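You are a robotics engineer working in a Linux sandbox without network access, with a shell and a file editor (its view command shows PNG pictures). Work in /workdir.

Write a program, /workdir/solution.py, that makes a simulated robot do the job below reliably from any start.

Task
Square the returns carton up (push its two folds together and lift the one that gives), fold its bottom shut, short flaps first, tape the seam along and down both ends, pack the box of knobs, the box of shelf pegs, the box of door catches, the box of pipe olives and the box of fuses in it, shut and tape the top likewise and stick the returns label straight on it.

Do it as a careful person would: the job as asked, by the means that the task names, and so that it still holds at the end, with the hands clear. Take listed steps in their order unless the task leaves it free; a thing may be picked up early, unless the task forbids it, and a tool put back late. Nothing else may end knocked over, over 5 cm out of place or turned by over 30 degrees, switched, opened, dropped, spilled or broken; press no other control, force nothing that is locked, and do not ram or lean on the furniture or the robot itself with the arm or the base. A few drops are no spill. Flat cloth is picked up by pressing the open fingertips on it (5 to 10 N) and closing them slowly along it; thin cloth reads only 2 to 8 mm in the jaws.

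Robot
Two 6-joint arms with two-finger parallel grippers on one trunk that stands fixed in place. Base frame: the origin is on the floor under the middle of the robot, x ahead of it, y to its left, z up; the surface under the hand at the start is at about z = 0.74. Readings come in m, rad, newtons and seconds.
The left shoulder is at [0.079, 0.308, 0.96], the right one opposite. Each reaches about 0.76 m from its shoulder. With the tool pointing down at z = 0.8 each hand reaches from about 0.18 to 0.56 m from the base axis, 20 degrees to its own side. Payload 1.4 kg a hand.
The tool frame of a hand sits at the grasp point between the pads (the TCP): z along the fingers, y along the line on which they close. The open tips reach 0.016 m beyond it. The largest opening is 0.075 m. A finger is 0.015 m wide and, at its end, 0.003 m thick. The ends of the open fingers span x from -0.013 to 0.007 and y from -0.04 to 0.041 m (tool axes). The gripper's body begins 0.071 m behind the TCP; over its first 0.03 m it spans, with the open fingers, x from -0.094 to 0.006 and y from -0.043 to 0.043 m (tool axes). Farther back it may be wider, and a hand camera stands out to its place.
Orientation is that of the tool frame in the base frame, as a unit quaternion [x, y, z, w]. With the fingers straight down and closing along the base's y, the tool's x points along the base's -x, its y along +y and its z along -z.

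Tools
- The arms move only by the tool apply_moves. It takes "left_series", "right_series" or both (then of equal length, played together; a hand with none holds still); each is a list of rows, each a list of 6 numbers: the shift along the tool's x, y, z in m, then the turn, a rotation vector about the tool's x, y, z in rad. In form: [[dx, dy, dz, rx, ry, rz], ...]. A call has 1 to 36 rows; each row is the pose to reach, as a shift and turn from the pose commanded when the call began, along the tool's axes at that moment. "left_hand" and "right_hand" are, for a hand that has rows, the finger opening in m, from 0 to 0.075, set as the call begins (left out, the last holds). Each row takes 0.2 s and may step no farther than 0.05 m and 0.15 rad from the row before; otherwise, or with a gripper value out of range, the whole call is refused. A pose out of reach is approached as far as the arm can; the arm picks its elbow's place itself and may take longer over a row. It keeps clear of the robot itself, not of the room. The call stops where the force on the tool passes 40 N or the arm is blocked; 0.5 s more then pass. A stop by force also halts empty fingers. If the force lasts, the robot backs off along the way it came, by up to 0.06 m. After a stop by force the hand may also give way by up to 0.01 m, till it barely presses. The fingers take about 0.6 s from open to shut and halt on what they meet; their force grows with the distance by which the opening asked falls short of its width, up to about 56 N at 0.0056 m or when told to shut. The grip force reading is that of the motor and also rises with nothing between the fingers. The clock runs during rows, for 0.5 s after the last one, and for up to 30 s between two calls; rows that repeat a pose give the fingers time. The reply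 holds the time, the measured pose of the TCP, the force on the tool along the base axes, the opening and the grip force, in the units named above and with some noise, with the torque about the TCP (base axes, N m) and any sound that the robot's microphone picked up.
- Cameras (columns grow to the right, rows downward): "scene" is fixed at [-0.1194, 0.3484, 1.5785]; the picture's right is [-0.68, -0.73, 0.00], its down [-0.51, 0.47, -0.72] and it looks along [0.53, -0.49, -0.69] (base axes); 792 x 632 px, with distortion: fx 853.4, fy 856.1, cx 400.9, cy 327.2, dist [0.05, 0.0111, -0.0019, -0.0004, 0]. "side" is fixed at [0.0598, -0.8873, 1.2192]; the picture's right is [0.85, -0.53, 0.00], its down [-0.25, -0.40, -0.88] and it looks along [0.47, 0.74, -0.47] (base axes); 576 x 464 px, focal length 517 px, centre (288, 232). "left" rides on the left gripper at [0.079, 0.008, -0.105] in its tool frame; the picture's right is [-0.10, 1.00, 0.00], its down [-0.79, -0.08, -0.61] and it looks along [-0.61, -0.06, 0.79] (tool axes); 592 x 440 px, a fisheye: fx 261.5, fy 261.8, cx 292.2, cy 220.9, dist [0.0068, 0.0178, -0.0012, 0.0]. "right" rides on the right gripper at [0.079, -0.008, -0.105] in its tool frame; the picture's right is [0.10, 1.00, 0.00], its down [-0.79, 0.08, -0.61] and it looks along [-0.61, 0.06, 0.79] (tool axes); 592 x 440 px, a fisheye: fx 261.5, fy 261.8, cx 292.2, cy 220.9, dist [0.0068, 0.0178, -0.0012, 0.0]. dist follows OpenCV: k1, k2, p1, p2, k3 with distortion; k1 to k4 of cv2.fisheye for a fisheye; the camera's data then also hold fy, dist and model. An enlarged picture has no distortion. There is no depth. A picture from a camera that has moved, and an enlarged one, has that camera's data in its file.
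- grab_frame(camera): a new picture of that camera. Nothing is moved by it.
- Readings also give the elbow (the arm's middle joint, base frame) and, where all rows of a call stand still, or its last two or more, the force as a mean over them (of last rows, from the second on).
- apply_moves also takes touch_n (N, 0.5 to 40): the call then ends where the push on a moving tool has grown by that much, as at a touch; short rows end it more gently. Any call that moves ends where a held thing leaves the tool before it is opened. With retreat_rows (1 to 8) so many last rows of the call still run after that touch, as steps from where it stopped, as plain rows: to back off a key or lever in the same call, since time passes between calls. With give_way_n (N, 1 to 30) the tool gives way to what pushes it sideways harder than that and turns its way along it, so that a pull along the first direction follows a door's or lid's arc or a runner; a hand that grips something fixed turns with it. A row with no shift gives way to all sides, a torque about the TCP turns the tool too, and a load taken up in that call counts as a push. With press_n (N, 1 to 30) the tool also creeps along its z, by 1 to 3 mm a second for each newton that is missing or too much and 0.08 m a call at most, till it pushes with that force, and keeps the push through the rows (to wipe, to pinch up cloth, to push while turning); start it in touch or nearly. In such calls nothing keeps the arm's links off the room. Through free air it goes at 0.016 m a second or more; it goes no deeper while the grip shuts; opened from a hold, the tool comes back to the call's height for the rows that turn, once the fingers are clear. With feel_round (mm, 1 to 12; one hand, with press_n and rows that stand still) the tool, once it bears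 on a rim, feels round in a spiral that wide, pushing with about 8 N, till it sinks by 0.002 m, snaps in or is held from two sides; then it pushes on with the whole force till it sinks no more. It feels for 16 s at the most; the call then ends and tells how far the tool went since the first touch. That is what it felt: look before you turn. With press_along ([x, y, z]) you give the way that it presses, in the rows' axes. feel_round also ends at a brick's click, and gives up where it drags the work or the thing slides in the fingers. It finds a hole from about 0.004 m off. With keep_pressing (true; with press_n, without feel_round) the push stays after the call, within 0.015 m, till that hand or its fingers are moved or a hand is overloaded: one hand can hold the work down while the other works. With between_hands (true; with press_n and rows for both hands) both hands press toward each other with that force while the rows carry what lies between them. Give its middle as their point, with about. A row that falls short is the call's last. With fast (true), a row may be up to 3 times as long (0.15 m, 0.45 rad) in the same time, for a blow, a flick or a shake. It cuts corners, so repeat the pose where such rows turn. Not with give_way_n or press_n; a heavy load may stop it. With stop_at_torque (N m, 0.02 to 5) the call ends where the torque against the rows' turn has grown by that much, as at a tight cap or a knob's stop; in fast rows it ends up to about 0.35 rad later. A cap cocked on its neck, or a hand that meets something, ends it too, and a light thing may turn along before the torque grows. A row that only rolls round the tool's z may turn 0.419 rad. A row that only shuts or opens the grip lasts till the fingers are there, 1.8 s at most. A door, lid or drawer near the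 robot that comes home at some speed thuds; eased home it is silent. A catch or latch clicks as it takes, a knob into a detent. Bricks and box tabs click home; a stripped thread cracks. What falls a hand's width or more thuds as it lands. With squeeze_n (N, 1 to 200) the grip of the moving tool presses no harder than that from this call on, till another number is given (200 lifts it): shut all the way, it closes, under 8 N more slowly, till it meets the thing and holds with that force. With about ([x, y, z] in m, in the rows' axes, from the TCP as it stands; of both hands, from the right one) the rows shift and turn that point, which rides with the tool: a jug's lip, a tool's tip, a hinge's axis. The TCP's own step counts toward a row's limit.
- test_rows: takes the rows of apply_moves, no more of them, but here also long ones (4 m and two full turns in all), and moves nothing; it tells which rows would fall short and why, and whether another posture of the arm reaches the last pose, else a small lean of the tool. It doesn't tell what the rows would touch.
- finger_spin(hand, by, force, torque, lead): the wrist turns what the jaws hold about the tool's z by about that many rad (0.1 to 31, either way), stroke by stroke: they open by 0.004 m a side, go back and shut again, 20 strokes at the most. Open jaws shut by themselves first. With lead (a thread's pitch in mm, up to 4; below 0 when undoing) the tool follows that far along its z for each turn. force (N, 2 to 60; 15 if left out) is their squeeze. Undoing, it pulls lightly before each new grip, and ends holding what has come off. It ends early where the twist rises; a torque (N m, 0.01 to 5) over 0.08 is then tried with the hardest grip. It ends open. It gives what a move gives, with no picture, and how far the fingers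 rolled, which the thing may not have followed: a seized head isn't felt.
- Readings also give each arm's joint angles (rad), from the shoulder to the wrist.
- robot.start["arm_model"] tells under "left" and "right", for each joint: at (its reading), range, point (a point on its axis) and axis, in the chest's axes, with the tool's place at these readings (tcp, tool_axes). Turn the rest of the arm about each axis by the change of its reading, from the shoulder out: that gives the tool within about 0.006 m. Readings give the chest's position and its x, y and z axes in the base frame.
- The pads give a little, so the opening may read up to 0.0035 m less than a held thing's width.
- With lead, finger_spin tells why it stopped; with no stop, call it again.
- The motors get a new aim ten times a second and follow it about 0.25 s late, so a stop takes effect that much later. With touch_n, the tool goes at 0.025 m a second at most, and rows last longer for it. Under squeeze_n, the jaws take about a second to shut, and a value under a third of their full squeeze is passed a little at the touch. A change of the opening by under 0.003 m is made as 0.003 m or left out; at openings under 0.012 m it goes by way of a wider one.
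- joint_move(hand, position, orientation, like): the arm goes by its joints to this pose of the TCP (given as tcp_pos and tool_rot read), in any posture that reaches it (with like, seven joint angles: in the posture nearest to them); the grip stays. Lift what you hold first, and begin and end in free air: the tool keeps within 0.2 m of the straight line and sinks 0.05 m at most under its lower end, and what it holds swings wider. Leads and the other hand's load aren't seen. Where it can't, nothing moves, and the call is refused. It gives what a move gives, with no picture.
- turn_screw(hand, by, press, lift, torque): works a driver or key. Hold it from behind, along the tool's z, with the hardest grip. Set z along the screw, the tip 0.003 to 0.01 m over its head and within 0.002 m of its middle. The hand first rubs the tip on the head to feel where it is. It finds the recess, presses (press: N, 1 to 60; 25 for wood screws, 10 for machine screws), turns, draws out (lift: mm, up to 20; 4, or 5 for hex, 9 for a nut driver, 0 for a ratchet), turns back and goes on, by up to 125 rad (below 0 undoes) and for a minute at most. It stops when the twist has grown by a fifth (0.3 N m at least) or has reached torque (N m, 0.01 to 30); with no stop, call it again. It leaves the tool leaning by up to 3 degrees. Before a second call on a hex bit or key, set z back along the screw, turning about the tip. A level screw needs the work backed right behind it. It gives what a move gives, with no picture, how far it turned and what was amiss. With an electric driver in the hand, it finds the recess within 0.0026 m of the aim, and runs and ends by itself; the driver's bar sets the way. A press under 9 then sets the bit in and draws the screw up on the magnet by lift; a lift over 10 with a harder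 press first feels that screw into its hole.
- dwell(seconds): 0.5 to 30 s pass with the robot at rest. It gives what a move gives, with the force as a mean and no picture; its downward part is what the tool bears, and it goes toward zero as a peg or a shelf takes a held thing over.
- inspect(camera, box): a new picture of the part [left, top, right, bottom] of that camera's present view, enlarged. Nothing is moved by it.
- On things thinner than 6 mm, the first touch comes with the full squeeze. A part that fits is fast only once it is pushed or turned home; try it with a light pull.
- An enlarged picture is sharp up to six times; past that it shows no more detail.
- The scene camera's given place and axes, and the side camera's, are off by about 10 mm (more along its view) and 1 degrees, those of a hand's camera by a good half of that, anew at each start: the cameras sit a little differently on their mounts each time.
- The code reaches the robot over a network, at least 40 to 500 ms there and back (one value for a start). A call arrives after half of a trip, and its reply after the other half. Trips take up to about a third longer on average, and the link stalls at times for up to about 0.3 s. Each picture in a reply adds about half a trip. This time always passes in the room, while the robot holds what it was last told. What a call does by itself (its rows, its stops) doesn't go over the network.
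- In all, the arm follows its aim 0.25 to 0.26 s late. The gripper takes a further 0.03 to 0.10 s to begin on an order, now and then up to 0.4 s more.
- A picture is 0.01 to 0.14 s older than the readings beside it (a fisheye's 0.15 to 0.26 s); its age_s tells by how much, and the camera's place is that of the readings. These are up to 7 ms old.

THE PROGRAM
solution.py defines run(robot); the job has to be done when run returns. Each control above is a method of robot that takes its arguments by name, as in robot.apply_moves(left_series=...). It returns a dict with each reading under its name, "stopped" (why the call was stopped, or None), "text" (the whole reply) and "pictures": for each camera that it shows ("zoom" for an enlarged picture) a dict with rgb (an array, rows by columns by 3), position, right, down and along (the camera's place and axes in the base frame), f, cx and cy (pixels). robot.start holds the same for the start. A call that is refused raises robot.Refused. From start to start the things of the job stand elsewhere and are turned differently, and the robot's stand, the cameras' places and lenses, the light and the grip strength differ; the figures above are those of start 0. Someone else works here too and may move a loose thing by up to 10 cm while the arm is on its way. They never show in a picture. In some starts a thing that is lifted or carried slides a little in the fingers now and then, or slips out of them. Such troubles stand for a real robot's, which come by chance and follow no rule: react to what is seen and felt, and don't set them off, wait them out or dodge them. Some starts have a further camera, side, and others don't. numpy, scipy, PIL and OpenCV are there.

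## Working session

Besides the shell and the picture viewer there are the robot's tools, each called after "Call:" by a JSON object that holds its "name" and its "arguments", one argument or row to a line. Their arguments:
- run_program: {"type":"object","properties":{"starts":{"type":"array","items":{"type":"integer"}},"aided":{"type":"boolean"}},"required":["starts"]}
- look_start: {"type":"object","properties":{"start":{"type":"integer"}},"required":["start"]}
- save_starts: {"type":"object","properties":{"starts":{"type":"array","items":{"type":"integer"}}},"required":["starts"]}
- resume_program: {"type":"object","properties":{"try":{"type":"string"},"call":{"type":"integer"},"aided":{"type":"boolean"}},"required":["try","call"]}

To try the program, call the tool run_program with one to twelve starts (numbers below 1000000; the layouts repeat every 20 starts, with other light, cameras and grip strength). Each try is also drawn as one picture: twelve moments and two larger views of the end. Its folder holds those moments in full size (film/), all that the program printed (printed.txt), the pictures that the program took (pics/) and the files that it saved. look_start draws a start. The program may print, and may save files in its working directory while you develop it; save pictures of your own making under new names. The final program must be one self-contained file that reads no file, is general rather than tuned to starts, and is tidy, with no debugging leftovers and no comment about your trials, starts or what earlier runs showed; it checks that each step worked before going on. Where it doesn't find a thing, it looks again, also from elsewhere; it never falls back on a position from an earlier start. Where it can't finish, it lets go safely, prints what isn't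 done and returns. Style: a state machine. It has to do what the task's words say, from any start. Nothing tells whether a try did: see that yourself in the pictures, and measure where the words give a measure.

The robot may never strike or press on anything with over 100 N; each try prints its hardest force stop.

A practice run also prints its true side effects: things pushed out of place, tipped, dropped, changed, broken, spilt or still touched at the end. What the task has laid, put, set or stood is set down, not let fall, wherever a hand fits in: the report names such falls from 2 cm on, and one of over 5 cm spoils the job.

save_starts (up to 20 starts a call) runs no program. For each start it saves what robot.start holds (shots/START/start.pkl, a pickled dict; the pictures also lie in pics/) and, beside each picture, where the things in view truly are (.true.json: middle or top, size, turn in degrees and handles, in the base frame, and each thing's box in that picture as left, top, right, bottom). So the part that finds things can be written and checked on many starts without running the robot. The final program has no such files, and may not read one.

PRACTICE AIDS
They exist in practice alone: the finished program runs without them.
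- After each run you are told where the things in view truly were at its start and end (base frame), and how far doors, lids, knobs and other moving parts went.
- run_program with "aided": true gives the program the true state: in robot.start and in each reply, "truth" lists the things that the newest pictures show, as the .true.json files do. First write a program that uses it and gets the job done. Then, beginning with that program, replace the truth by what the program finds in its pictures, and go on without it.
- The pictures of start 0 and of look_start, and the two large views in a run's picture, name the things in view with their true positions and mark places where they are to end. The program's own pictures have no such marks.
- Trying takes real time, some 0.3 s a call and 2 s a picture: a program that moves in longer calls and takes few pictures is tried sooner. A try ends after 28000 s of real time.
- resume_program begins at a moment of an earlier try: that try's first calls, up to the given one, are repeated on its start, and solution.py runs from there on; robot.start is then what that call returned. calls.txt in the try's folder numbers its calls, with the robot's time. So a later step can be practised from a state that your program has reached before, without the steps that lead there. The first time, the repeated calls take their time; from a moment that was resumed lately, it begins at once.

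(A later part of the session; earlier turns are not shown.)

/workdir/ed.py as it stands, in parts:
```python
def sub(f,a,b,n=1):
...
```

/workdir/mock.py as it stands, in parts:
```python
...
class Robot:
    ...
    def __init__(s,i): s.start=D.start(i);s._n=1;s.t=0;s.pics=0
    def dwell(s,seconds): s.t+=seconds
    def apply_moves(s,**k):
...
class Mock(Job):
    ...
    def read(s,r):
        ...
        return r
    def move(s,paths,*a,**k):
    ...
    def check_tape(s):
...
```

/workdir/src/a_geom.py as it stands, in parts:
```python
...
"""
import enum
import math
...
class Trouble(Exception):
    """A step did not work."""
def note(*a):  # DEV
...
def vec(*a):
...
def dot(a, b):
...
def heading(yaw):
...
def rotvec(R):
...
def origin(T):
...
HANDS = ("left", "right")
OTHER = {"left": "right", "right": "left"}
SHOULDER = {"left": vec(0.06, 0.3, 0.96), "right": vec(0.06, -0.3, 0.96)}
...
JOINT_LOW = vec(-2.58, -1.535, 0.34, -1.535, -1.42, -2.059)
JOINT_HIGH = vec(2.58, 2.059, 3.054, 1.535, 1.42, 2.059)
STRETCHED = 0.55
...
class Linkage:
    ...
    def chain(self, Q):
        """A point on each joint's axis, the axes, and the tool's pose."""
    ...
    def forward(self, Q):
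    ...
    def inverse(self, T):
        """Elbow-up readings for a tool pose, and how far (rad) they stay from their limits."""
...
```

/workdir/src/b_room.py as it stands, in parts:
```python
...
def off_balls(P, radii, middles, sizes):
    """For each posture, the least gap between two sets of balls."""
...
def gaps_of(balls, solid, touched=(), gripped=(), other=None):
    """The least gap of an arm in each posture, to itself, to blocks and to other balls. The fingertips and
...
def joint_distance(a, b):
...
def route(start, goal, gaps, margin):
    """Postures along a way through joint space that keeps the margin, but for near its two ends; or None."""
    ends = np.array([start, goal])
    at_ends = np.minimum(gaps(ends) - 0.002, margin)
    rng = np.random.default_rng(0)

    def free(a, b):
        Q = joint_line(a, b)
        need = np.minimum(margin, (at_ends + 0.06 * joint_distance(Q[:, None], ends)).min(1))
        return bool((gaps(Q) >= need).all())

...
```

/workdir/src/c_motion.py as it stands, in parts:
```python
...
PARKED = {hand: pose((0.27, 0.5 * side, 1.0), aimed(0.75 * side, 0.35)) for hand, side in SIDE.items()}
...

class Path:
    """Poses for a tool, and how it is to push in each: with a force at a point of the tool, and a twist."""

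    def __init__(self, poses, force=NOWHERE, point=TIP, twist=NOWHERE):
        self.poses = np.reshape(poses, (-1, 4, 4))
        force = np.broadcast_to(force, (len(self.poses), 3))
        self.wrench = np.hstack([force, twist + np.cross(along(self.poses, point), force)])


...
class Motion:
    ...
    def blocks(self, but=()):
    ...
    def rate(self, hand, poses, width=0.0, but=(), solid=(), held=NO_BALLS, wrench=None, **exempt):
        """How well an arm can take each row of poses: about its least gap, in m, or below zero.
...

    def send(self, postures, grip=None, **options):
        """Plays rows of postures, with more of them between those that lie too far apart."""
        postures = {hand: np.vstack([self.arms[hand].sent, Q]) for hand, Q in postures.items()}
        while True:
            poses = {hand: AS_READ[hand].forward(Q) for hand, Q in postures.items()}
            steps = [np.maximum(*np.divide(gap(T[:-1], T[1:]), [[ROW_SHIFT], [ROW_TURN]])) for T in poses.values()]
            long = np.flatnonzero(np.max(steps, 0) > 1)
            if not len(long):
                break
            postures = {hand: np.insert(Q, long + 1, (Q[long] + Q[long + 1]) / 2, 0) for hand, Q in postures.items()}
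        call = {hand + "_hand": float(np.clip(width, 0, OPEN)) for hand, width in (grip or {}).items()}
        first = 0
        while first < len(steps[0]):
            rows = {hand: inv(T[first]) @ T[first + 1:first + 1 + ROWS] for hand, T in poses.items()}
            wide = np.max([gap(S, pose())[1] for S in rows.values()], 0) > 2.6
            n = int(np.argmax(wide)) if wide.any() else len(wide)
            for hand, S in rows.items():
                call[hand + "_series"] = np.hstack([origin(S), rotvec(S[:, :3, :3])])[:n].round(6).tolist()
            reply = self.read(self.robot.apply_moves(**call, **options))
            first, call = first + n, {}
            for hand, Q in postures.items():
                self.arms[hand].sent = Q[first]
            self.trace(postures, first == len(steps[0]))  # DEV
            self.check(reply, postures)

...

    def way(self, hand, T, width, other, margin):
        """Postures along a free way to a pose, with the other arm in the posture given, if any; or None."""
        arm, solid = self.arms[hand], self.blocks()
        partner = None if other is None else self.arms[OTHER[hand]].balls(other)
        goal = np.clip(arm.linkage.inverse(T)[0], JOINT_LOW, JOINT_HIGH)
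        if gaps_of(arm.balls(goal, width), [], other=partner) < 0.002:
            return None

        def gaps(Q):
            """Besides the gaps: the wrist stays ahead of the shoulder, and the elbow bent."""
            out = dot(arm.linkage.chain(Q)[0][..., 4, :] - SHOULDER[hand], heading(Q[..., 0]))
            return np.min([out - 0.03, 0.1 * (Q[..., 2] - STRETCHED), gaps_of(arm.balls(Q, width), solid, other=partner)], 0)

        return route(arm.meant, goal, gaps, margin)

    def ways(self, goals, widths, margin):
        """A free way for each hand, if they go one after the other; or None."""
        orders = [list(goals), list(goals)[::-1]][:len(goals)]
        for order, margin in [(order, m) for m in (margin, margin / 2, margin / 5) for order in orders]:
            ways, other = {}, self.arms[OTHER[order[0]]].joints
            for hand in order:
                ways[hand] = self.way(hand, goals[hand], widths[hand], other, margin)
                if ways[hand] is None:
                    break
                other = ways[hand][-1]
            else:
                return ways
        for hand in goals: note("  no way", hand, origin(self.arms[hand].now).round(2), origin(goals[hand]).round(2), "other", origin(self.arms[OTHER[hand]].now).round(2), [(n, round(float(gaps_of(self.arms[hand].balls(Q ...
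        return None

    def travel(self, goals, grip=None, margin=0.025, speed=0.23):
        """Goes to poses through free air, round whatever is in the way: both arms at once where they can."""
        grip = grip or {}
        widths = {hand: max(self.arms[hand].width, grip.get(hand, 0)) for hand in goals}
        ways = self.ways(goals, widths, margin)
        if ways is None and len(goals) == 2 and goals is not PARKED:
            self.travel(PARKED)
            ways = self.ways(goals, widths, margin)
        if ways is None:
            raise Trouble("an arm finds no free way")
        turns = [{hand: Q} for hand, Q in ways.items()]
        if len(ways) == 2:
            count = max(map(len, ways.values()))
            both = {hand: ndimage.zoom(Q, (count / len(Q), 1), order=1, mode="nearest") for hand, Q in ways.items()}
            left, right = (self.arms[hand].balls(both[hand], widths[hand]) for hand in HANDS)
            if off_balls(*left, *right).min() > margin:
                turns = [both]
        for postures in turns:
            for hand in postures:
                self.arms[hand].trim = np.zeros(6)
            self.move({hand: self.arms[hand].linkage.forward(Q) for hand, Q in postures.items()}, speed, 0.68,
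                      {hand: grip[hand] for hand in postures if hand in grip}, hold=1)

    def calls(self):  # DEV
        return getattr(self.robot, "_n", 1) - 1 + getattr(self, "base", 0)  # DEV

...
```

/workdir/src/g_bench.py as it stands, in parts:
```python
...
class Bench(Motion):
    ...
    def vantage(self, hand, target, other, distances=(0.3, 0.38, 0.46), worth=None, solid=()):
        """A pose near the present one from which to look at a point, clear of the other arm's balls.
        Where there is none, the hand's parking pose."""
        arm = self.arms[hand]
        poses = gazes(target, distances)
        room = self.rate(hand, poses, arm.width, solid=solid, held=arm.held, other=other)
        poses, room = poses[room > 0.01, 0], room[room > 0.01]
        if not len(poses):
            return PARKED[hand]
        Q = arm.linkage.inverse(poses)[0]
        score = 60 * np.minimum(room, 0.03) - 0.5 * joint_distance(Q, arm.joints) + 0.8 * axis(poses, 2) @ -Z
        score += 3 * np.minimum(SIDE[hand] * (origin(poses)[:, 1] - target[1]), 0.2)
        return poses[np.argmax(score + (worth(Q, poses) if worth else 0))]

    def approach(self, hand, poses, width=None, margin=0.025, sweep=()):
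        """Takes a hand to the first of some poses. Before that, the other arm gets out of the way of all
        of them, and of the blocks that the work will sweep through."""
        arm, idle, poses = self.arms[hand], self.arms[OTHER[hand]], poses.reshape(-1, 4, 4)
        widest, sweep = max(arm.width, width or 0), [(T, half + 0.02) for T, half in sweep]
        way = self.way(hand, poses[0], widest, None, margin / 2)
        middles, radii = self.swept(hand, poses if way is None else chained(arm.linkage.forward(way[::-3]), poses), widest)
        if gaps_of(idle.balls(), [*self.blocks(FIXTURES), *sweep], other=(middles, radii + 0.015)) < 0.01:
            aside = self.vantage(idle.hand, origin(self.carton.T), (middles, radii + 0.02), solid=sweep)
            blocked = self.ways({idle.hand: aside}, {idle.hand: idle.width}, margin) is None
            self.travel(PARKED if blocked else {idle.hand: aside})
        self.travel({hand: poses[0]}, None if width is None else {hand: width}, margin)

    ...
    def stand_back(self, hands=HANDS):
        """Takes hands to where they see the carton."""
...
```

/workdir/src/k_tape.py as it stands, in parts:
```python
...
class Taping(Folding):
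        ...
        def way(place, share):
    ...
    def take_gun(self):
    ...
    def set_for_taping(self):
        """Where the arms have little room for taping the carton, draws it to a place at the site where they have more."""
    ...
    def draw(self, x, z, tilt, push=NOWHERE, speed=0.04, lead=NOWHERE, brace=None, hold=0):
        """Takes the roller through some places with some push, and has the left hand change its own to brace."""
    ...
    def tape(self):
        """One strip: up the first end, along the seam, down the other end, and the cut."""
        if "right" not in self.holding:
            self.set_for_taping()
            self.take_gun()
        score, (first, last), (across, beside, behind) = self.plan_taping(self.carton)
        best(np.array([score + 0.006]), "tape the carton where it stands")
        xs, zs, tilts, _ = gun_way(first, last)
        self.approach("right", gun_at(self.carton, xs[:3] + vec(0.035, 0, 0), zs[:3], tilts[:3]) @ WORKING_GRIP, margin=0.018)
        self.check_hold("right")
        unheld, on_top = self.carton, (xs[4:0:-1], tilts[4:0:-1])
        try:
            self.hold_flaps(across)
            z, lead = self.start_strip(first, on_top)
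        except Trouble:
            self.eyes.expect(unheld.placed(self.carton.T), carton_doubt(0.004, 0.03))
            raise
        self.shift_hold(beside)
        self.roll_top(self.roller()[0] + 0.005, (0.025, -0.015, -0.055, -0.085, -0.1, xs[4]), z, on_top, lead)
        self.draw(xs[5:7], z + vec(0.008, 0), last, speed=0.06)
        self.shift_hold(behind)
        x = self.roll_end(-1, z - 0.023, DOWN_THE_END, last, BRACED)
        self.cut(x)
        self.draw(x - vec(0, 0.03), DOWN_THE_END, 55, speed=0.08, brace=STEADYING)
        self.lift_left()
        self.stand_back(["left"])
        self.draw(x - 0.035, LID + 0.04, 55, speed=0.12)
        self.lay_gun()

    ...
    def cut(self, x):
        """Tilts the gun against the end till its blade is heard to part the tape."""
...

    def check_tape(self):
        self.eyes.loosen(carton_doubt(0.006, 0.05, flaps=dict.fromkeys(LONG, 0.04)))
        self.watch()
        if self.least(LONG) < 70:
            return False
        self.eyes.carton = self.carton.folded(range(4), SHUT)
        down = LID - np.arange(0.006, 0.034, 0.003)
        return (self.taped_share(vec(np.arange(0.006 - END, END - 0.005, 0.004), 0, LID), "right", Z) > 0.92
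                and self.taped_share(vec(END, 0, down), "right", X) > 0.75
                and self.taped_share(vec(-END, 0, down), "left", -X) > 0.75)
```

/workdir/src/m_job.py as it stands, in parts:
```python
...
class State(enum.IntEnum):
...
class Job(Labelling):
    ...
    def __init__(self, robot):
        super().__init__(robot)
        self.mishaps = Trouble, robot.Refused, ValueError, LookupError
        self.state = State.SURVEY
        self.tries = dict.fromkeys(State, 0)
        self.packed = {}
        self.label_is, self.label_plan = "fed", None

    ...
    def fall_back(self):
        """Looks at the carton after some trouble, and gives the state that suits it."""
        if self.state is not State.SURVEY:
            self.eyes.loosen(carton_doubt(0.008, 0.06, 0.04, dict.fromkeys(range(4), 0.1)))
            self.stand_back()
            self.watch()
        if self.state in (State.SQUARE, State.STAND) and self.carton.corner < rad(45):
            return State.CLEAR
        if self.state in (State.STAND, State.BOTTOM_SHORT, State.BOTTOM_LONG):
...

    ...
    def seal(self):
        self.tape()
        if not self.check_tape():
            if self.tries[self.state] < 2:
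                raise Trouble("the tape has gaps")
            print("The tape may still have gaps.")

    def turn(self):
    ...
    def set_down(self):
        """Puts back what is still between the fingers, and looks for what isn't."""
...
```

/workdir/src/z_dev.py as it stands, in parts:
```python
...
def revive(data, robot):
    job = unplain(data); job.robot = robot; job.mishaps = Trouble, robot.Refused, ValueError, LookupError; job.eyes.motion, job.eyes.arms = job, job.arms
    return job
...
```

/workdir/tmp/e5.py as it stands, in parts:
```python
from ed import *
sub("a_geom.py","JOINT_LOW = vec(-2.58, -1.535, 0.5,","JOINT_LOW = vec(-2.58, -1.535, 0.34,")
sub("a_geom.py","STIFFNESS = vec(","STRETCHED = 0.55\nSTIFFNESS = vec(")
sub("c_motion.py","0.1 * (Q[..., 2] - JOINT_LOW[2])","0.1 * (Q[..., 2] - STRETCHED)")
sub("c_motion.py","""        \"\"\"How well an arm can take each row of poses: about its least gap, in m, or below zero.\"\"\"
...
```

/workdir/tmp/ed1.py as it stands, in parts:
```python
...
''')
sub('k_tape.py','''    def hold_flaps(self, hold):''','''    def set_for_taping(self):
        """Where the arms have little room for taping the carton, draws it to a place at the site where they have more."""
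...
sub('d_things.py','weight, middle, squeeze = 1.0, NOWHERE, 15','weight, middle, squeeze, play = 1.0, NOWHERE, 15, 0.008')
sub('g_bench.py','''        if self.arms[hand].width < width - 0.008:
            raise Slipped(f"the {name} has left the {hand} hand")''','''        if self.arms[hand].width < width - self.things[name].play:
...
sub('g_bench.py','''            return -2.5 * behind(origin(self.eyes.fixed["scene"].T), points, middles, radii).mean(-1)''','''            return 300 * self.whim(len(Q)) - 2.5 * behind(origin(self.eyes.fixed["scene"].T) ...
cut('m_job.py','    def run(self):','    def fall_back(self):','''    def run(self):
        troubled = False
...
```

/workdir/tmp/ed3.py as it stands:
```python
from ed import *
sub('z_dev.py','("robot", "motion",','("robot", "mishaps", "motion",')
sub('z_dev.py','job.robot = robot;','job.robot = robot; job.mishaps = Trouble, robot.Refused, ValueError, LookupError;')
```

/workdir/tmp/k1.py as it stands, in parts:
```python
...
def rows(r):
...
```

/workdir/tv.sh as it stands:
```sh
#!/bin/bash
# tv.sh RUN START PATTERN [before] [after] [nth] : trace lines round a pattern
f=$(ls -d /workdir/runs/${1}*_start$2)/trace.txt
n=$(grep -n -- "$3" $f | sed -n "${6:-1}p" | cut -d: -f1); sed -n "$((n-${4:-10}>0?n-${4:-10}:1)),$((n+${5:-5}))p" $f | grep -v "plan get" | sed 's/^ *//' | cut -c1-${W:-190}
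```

```bash
cd /workdir && cut -c1-240 tmp/x_probe.py | head -30; S='s/share \([0-9.]*\).* p \[\(.*\)\] wall.*yaw \(.*\) up/\1 [\2] yaw \3/'; W=200 ./tv.sh 065 193 "=== PACK call 505" 0 28 1 | sed "$S"
```

```text
def probe(job):
    rng=np.random.default_rng(dev_start())
    base={'left':pose((0.36,0.25,1.0),aimed(-0.2,0.5)),'right':pose((0.36,-0.25,1.0),aimed(0.2,0.5))}
    for h in HANDS:
        r=job.robot.joint_move(hand=h,position=origin(base[h]).tolist(),orientation=Rotation.from_matrix(base[h][:3,:3]).as_quat().tolist())
    job.robot.apply_moves(left_series=[[0]*6]*3,right_series=[[0]*6]*3,left_hand=0.02,right_hand=0.02)
    out=[];t0=time.time()
    def rnd(h):
        while True:
            q=rng.uniform(vec(-1.4,-0.6,0.6,-1.3,-1.2,-1.8),vec(1.4,1.4,2.4,1.3,1.2,1.8))
            q[0]=-SIDE[h]*rng.uniform(0.1,1.3)
            T=AS_READ[h].forward(q)
            if not 0.8<T[2,3]<1.35 or T[0,3]<0.22: continue
            q2,sp=AS_READ[h].inverse(T)
            if sp>0.15 and np.abs(q2-q).max()<1e-6 and gaps_of(AS_READ[h].balls(q,0.02),FIXTURES['robot'])>0.04: return q,T
    while time.time()-t0<200 and len(out)<400:
        mover=HANDS[rng.integers(2)];still=OTHER[mover]
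        (qm,Tm),(qs,Ts)=rnd(mover),rnd(still)
        M,S=AS_READ[mover].balls(qm,0.02),AS_READ[still].balls(qs,0.02)
        d=norm(M[0][:,None]-S[0])-M[1][:,None]-S[1]
        if not 0.085<d.min()<0.13: continue
        i,j=np.unravel_index(np.argmin(d),d.shape)
        P=shifted(Tm,times(np.linspace(0,0.15,16),unit(S[0][j]-M[0][i])))
        if AS_READ[mover].inverse(P)[1].min()<0.08: continue
        Qm=np.linspace(AS_READ[mover].inverse(base[mover])[0],qm,7)[1:];Qs=np.linspace(AS_READ[still].inverse(base[still])[0],qs,7)[1:]
        if off_balls(*AS_READ[mover].balls(Qm,0.02),*AS_READ[still].balls(Qs,0.02)).min()<0.08: continue
        poses={mover:chained(AS_READ[mover].forward(Qm),P),still:chained(AS_READ[still].forward(Qs),np.repeat(Ts[None],16,0))}
        call={}
        for h in HANDS:
            Sx=inv(base[h])@poses[h];call[h+'_series']=np.hstack([origin(Sx),rotvec(Sx[:,:3,:3])]).round(6).tolist()
=== PACK call 505 t=731.4 real 1971
[506] t=732.8 l p=[259,77,1143] e=[-20,7,171] a=92 F=[0,0,0] w=71 r p=[318,69,794] e=[-82,330,-232] a=120 F=[1,2,-1] w=46/11 | left hand out of reach, approached as far as the arm can: row 1 (row 1: t
!!! TROUBLE PACK left hand out of reach, approached as far as the arm can
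[509] t=735.2 l p=[264,74,1125] e=[0,0,0] a=0 F=[0,1,1] w=71 r p=[334,52,811] e=[0,0,0] a=0 F=[0,0,-1] w=45/12
[510] t=736.4 l p=[264,74,1125] e=[0,0,0] a=0 F=[0,0,-1] w=71
[511] t=738.2 r p=[334,52,811] e=[0,0,0] a=0 F=[-1,0,-1] w=45/12
[512] t=739.4 l p=[258,77,1148] e=[-10,1,198] a=120 F=[0,0,1] w=71 | left hand out of reach, approached as far as the arm can: row 1 (row 1: the arm would meet the other arm; short by 0.005 m and 0.08
!!! in recovery set_down left hand out of reach, approached as far as the arm can
=== PACK call 514 t=741.0 real 1998
[515] t=747.4 l p=[261,38,986] e=[1,-1,-1] a=0 F=[1,0,-1] w=71 r p=[450,-192,971] e=[1,-2,-2] a=0 F=[-2,1,-2] w=44/15
see watch [518] sc+le+ri 0.89 [ 0.458 -0.158  0.792] yaw -50.9 1.00 corner 91 flaps [-1, -1, 0, 1] TRUE [0.527, -0.099, 0.792] yaw -5
=== PACK call 518 t=747.4 real 2021
packing shelf pegs 0.1129 (9, np.float64(0.0009180816179425594))
[519] t=751.6 l p=[268,499,998] e=[-2,-1,-2] a=0 F=[-1,-1,-1] w=71
[520] t=756.4 r p=[329,50,841] e=[-1,-1,4] a=1 F=[0,0,1] w=71 | heard: thud
see confirm shelf pegs [522] sc+ri share 0.03 m 0.02 n 40 0.05/0.00 p [0.334 0.054 0.755] yaw 54.3 TRUE [0.451, -0.179, 0.761] -87.0 3
[523] t=761.9 r p=[271,-497,1000] e=[1,3,0] a=1 F=[1,-1,1] w=71
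[524] t=764.6 l p=[313,168,988] e=[-1,0,0] a=0 F=[1,0,1] w=71
see find shelf pegs: nothing
[527] t=766.7 l p=[340,175,983] e=[-1,1,0] a=1 F=[2,1,1] w=71
see find shelf pegs: nothing
[530] t=768.7 l p=[313,249,932] e=[-2,-1,0] a=0 F=[3,1,0] w=71
see find shelf pegs: nothing
[533] t=771.8 l p=[334,32,980] e=[0,1,-2] a=0 F=[-2,0,0] w=71
see find shelf pegs [535] sc+le share 0.86 m 0.95 n 14 0.86 p [ 0.45  -0.188  0.755] yaw 93.3 TRUE [0.451, -0.179, 0.761] -87.0 3
!!! TROUBLE PACK the shelf pegs isn't where it was thought to be
[536] t=773.4 l p=[336,33,980] e=[1,0,0] a=0 F=[-2,0,1] w=71 r p=[271,-497,1001] e=[0,1,0] a=0 F=[2,-1,2] w=71
[537] t=774.6 l p=[336,33,980] e=[1,0,0] a=0 F=[0,0,0] w=71
[538] t=780.6 r p=[271,-496,1001] e=[1,1,1] a=0 F=[0,-1,1] w=0
```

```bash
cd /workdir && cat > tmp/ed4.py <<'EOF'
from ed import *
sub('b_room.py','''    """Postures along a way through joint space that keeps the margin, but for near its two ends; or None."""''','''    """Postures along a way through joint space on which all kinds of gaps keep the margin,
    but for near its two ends; or None."""''')
sub('b_room.py','0.06 * joint_distance(Q[:, None], ends)).min(1))','0.06 * joint_distance(Q[:, None], ends)[..., None]).min(1))')
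sub('c_motion.py','''class Path:''','''class Crowded(Trouble):
    """The robot would stop a move, since it takes an arm too near itself or the other one."""


class Path:''')
sub('c_motion.py','''    def send(self, postures, grip=None, **options):''','''    def send(self, postures, grip=None, tested=False, **options):''')
sub('c_motion.py','''            for hand, S in rows.items():
                call[hand + "_series"] = np.hstack([origin(S), rotvec(S[:, :3, :3])])[:n].round(6).tolist()
            reply = self.read(self.robot.apply_moves(**call, **options))
''','''            series = {hand + "_series": np.hstack([origin(S), rotvec(S[:, :3, :3])])[:n].round(6).tolist() for hand, S in rows.items()}
            if tested and any("fall short" in key for key in self.robot.test_rows(**series)):
                note("!!! crowded", self.robot.test_rows(**series)["text"][:200])  # DEV
                for arm in map(self.arms.get, postures):
                    arm.meant = arm.joints
                raise Crowded("the arms are in each other's way")
            reply = self.read(self.robot.apply_moves(**series, **call, **options))
''')
cut('c_motion.py','    def way(self, hand','        for hand in goals: note("  no way"','''    def way(self, hand, T, width, other, margin, wary=0.0):
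        """Postures along a free way to a pose, with the other arm in the posture given, if any; or None.
        A wary way keeps so much farther from that arm."""
        arm, solid = self.arms[hand], self.blocks()
        partner = (vec(0, 0, -9)[None], vec(0.0)) if other is None else self.arms[OTHER[hand]].balls(other)
        goal = np.clip(arm.linkage.inverse(T)[0], JOINT_LOW, JOINT_HIGH)
        if gaps_of(arm.balls(goal, width), [], other=partner) < 0.002:
            return None

        def gaps(Q):
            """Besides the gaps: the wrist stays ahead of the shoulder, and the elbow bent."""
            out = dot(arm.linkage.chain(Q)[0][..., 4, :] - SHOULDER[hand], heading(Q[..., 0]))
            balls = arm.balls(Q, width)
            bent = np.minimum(out - 0.03, 0.1 * (Q[..., 2] - STRETCHED))
            return np.stack([np.minimum(gaps_of(balls, solid), bent), off_balls(*balls, *partner) - wary], -1)

        return route(arm.meant, goal, gaps, margin)

    def ways(self, goals, widths, margin, wary=0.0):
        """A free way for each hand, if they go one after the other; or None."""
        orders = [list(goals), list(goals)[::-1]][:len(goals)]
        for order, margin in [(order, m) for m in (margin, margin / 2, margin / 5) for order in orders]:
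            ways, other = {}, self.arms[OTHER[order[0]]].joints
            for hand in order:
                ways[hand] = self.way(hand, goals[hand], widths[hand], other, margin, wary)
                if ways[hand] is None:
                    break
                other = ways[hand][-1]
            else:
                return ways
''')
cut('c_motion.py','    def travel(self','    def calls(self)','''    def travel(self, goals, grip=None, margin=0.025):
        """Goes to poses through free air, round whatever is in the way."""
        grip = grip or {}
        widths = {hand: max(self.arms[hand].width, grip.get(hand, 0)) for hand in goals}
        for wary in (0, 0.015, 0.03, 0.05):
            ways = self.ways(goals, widths, margin, wary)
            if ways is None and len(goals) == 2 and goals is not PARKED:
                self.travel(PARKED)
                ways = self.ways(goals, widths, margin, wary)
            if ways is None:
                break
            with contextlib.suppress(Crowded):
                return self.follow(ways, widths, grip, margin + 2 * wary)
        raise Trouble("an arm finds no free way")

    def follow(self, ways, widths, grip, margin):
        """Takes the arms along free ways: both at once where they keep a margin between them, else in turn."""
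        turns = [{hand: Q} for hand, Q in ways.items()]
        if len(ways) == 2:
            count = max(map(len, ways.values()))
            both = {hand: ndimage.zoom(Q, (count / len(Q), 1), order=1, mode="nearest") for hand, Q in ways.items()}
            left, right = (self.arms[hand].balls(both[hand], widths[hand]) for hand in HANDS)
            if off_balls(*left, *right).min() > margin:
                turns = [both]
        for postures in turns:
            for hand in postures:
                self.arms[hand].trim = np.zeros(6)
            self.move({hand: self.arms[hand].linkage.forward(Q) for hand, Q in postures.items()}, 0.23, 0.68,
                      {hand: grip[hand] for hand in postures if hand in grip}, hold=1, tested=True)

''')
sub('a_geom.py','import enum','import contextlib\nimport enum')
sub('g_bench.py','''        room = self.rate(hand, poses, arm.width, solid=solid, held=arm.held, other=other)
''','''        room = self.rate(hand, poses, arm.width, solid=solid, held=arm.held, other=(other[0], other[1] + 0.012))
''')
sub('g_bench.py','(middles, radii + 0.02), solid=sweep)','(middles, radii + 0.012), solid=sweep)')
sub('k_tape.py','''        self.stand_back(["left"])
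        self.draw(x - 0.035''','''        self.travel({"left": PARKED["left"]})
        self.draw(x - 0.035''')
sub('k_tape.py','''        if "right" not in self.holding:
            self.set_for_taping()
            self.take_gun()
''','''        self.set_for_taping()
        self.take_gun()
''')
sub('k_tape.py','''        self.cut(x)
''','''        self.cut(x)
        self.taped = self.state
''')
sub('k_tape.py','''    def check_tape(self):
''','''    def check_tape(self):
        self.stand_back()
''')
sub('m_job.py','''        self.tape()
        if not self.check_tape():
            if self.tries[self.state] < 2:
''','''        if self.taped is not self.state:
            self.tape()
        if not self.check_tape():
            self.taped = None
            if self.tries[self.state] < 2:
''')
sub('m_job.py','        self.packed = {}\n','        self.packed, self.taped = {}, None\n')
sub('m_job.py','''        if self.state is not State.SURVEY:
            self.eyes.loosen''','''        self.set_down()
        if self.state is not State.SURVEY:
            self.eyes.loosen''')
sub('z_dev.py','job.robot = robot;','job.robot = robot; job.__dict__.setdefault("taped", None);')
EOF
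./py tmp/ed4.py; sed -i 's/^    def dwell(s,seconds)/    def test_rows(s,**k): return {}\n    def dwell(s,seconds)/' mock.py; grep -n "speed=" src/*.py | grep "travel" ; grep -n "def follow\|self.follow\|def way\|self.way(" src/*.py; head -24 src/a_geom.py | grep import; S='s/share \([0-9.]*\).* p \[\(.*\)\] wall.*yaw \(.*\) up/\1 [\2] yaw \3/'; W=200 ./tv.sh 065 197 "TROUBLE PACK" 8 1 1 | sed "$S"; grep "shuttle\|sweep\|^site" runs/065_start197/trace.txt
```

```text
src/c_motion.py:230:    def way(self, hand, T, width, other, margin, wary=0.0):
src/c_motion.py:248:    def ways(self, goals, widths, margin, wary=0.0):
src/c_motion.py:254:                ways[hand] = self.way(hand, goals[hand], widths[hand], other, margin, wary)
src/c_motion.py:275:                return self.follow(ways, widths, grip, margin + 2 * wary)
src/c_motion.py:278:    def follow(self, ways, widths, grip, margin):
src/g_bench.py:98:        way = self.way(hand, poses[0], widest, None, margin / 2)
src/i_boxes.py:36:    def ways_to_pick(self, hand, name, leans, plain=False):
src/j_carton.py:144:        def follow(angles):
src/k_tape.py:46:        def way(place, share):
import contextlib
import enum
import math
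import pickle, re, os, glob, time  # DEV
import cv2
import numpy as np
from scipy import ndimage
from scipy.linalg import block_diag
from scipy.spatial.transform import Rotation
door catches short by 0.0036
[409] t=707.8 r p=[427,-176,784] e=[0,0,5] a=0 F=[2,0,5] w=47
[410] t=711.0 r p=[453,-158,978] e=[-1,0,-4] a=1 F=[-2,0,-2] w=47
[411] t=713.3 r p=[393,-236,1010] e=[0,-2,-4] a=1 F=[2,0,1] w=47
see packed door catches [412] ri share 0.57 m 0.75 n 14 0.57 p [ 0.425 -0.18   0.765] yaw -56.0 TRUE [0.425, -0.179, 0.764] 123.0 0
=== PACK call 412 t=713.3 real 1848
packing pipe olives -1 ()
plan reach the pipe olives: -1.0000 (0 of 2)
!!! TROUBLE PACK the arms can't reach the pipe olives
[413] t=715.4 l p=[475,88,911] e=[-1,0,-1] a=0 F=[4,0,1] w=66 r p=[393,-237,1009] e=[0,-1,-2] a=0 F=[0,1,1] w=47
site [ 0.425 -0.15   0.74 ] -50.0 0.0
site [ 0.46  -0.155  0.74 ] -52.0 0.0
  shuttle knobs by left lean 0 skew 0 to [0.32  0.02  0.758] 30.0
  shuttle fuses by left lean 44 skew 12 to [0.28  0.1   0.754] 90.0
  shuttle shelf pegs by left lean 0 skew 0 to [0.28  0.    0.755] -150.0
  shuttle door catches by left lean 0 skew 0 to [0.32  0.02  0.757] -120.0
```

```bash
cd /workdir && wc -l src/*.py && ls runs | tail -15
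```

```text
   316 src/a_geom.py
   115 src/b_room.py
   305 src/c_motion.py
   276 src/d_things.py
   260 src/e_sight.py
   209 src/f_eyes.py
   323 src/g_bench.py
   128 src/h_survey.py
   263 src/i_boxes.py
   520 src/j_carton.py
   363 src/k_tape.py
   121 src/l_label.py
   133 src/m_job.py
    84 src/z_dev.py
  3416 total
063_start176
063_start178
063_start179
065_start181
065_start187
065_start189
065_start193
065_start195
065_start197
065_start200
065_start202
065_start206
065_start212
065_start216
065_start219
```

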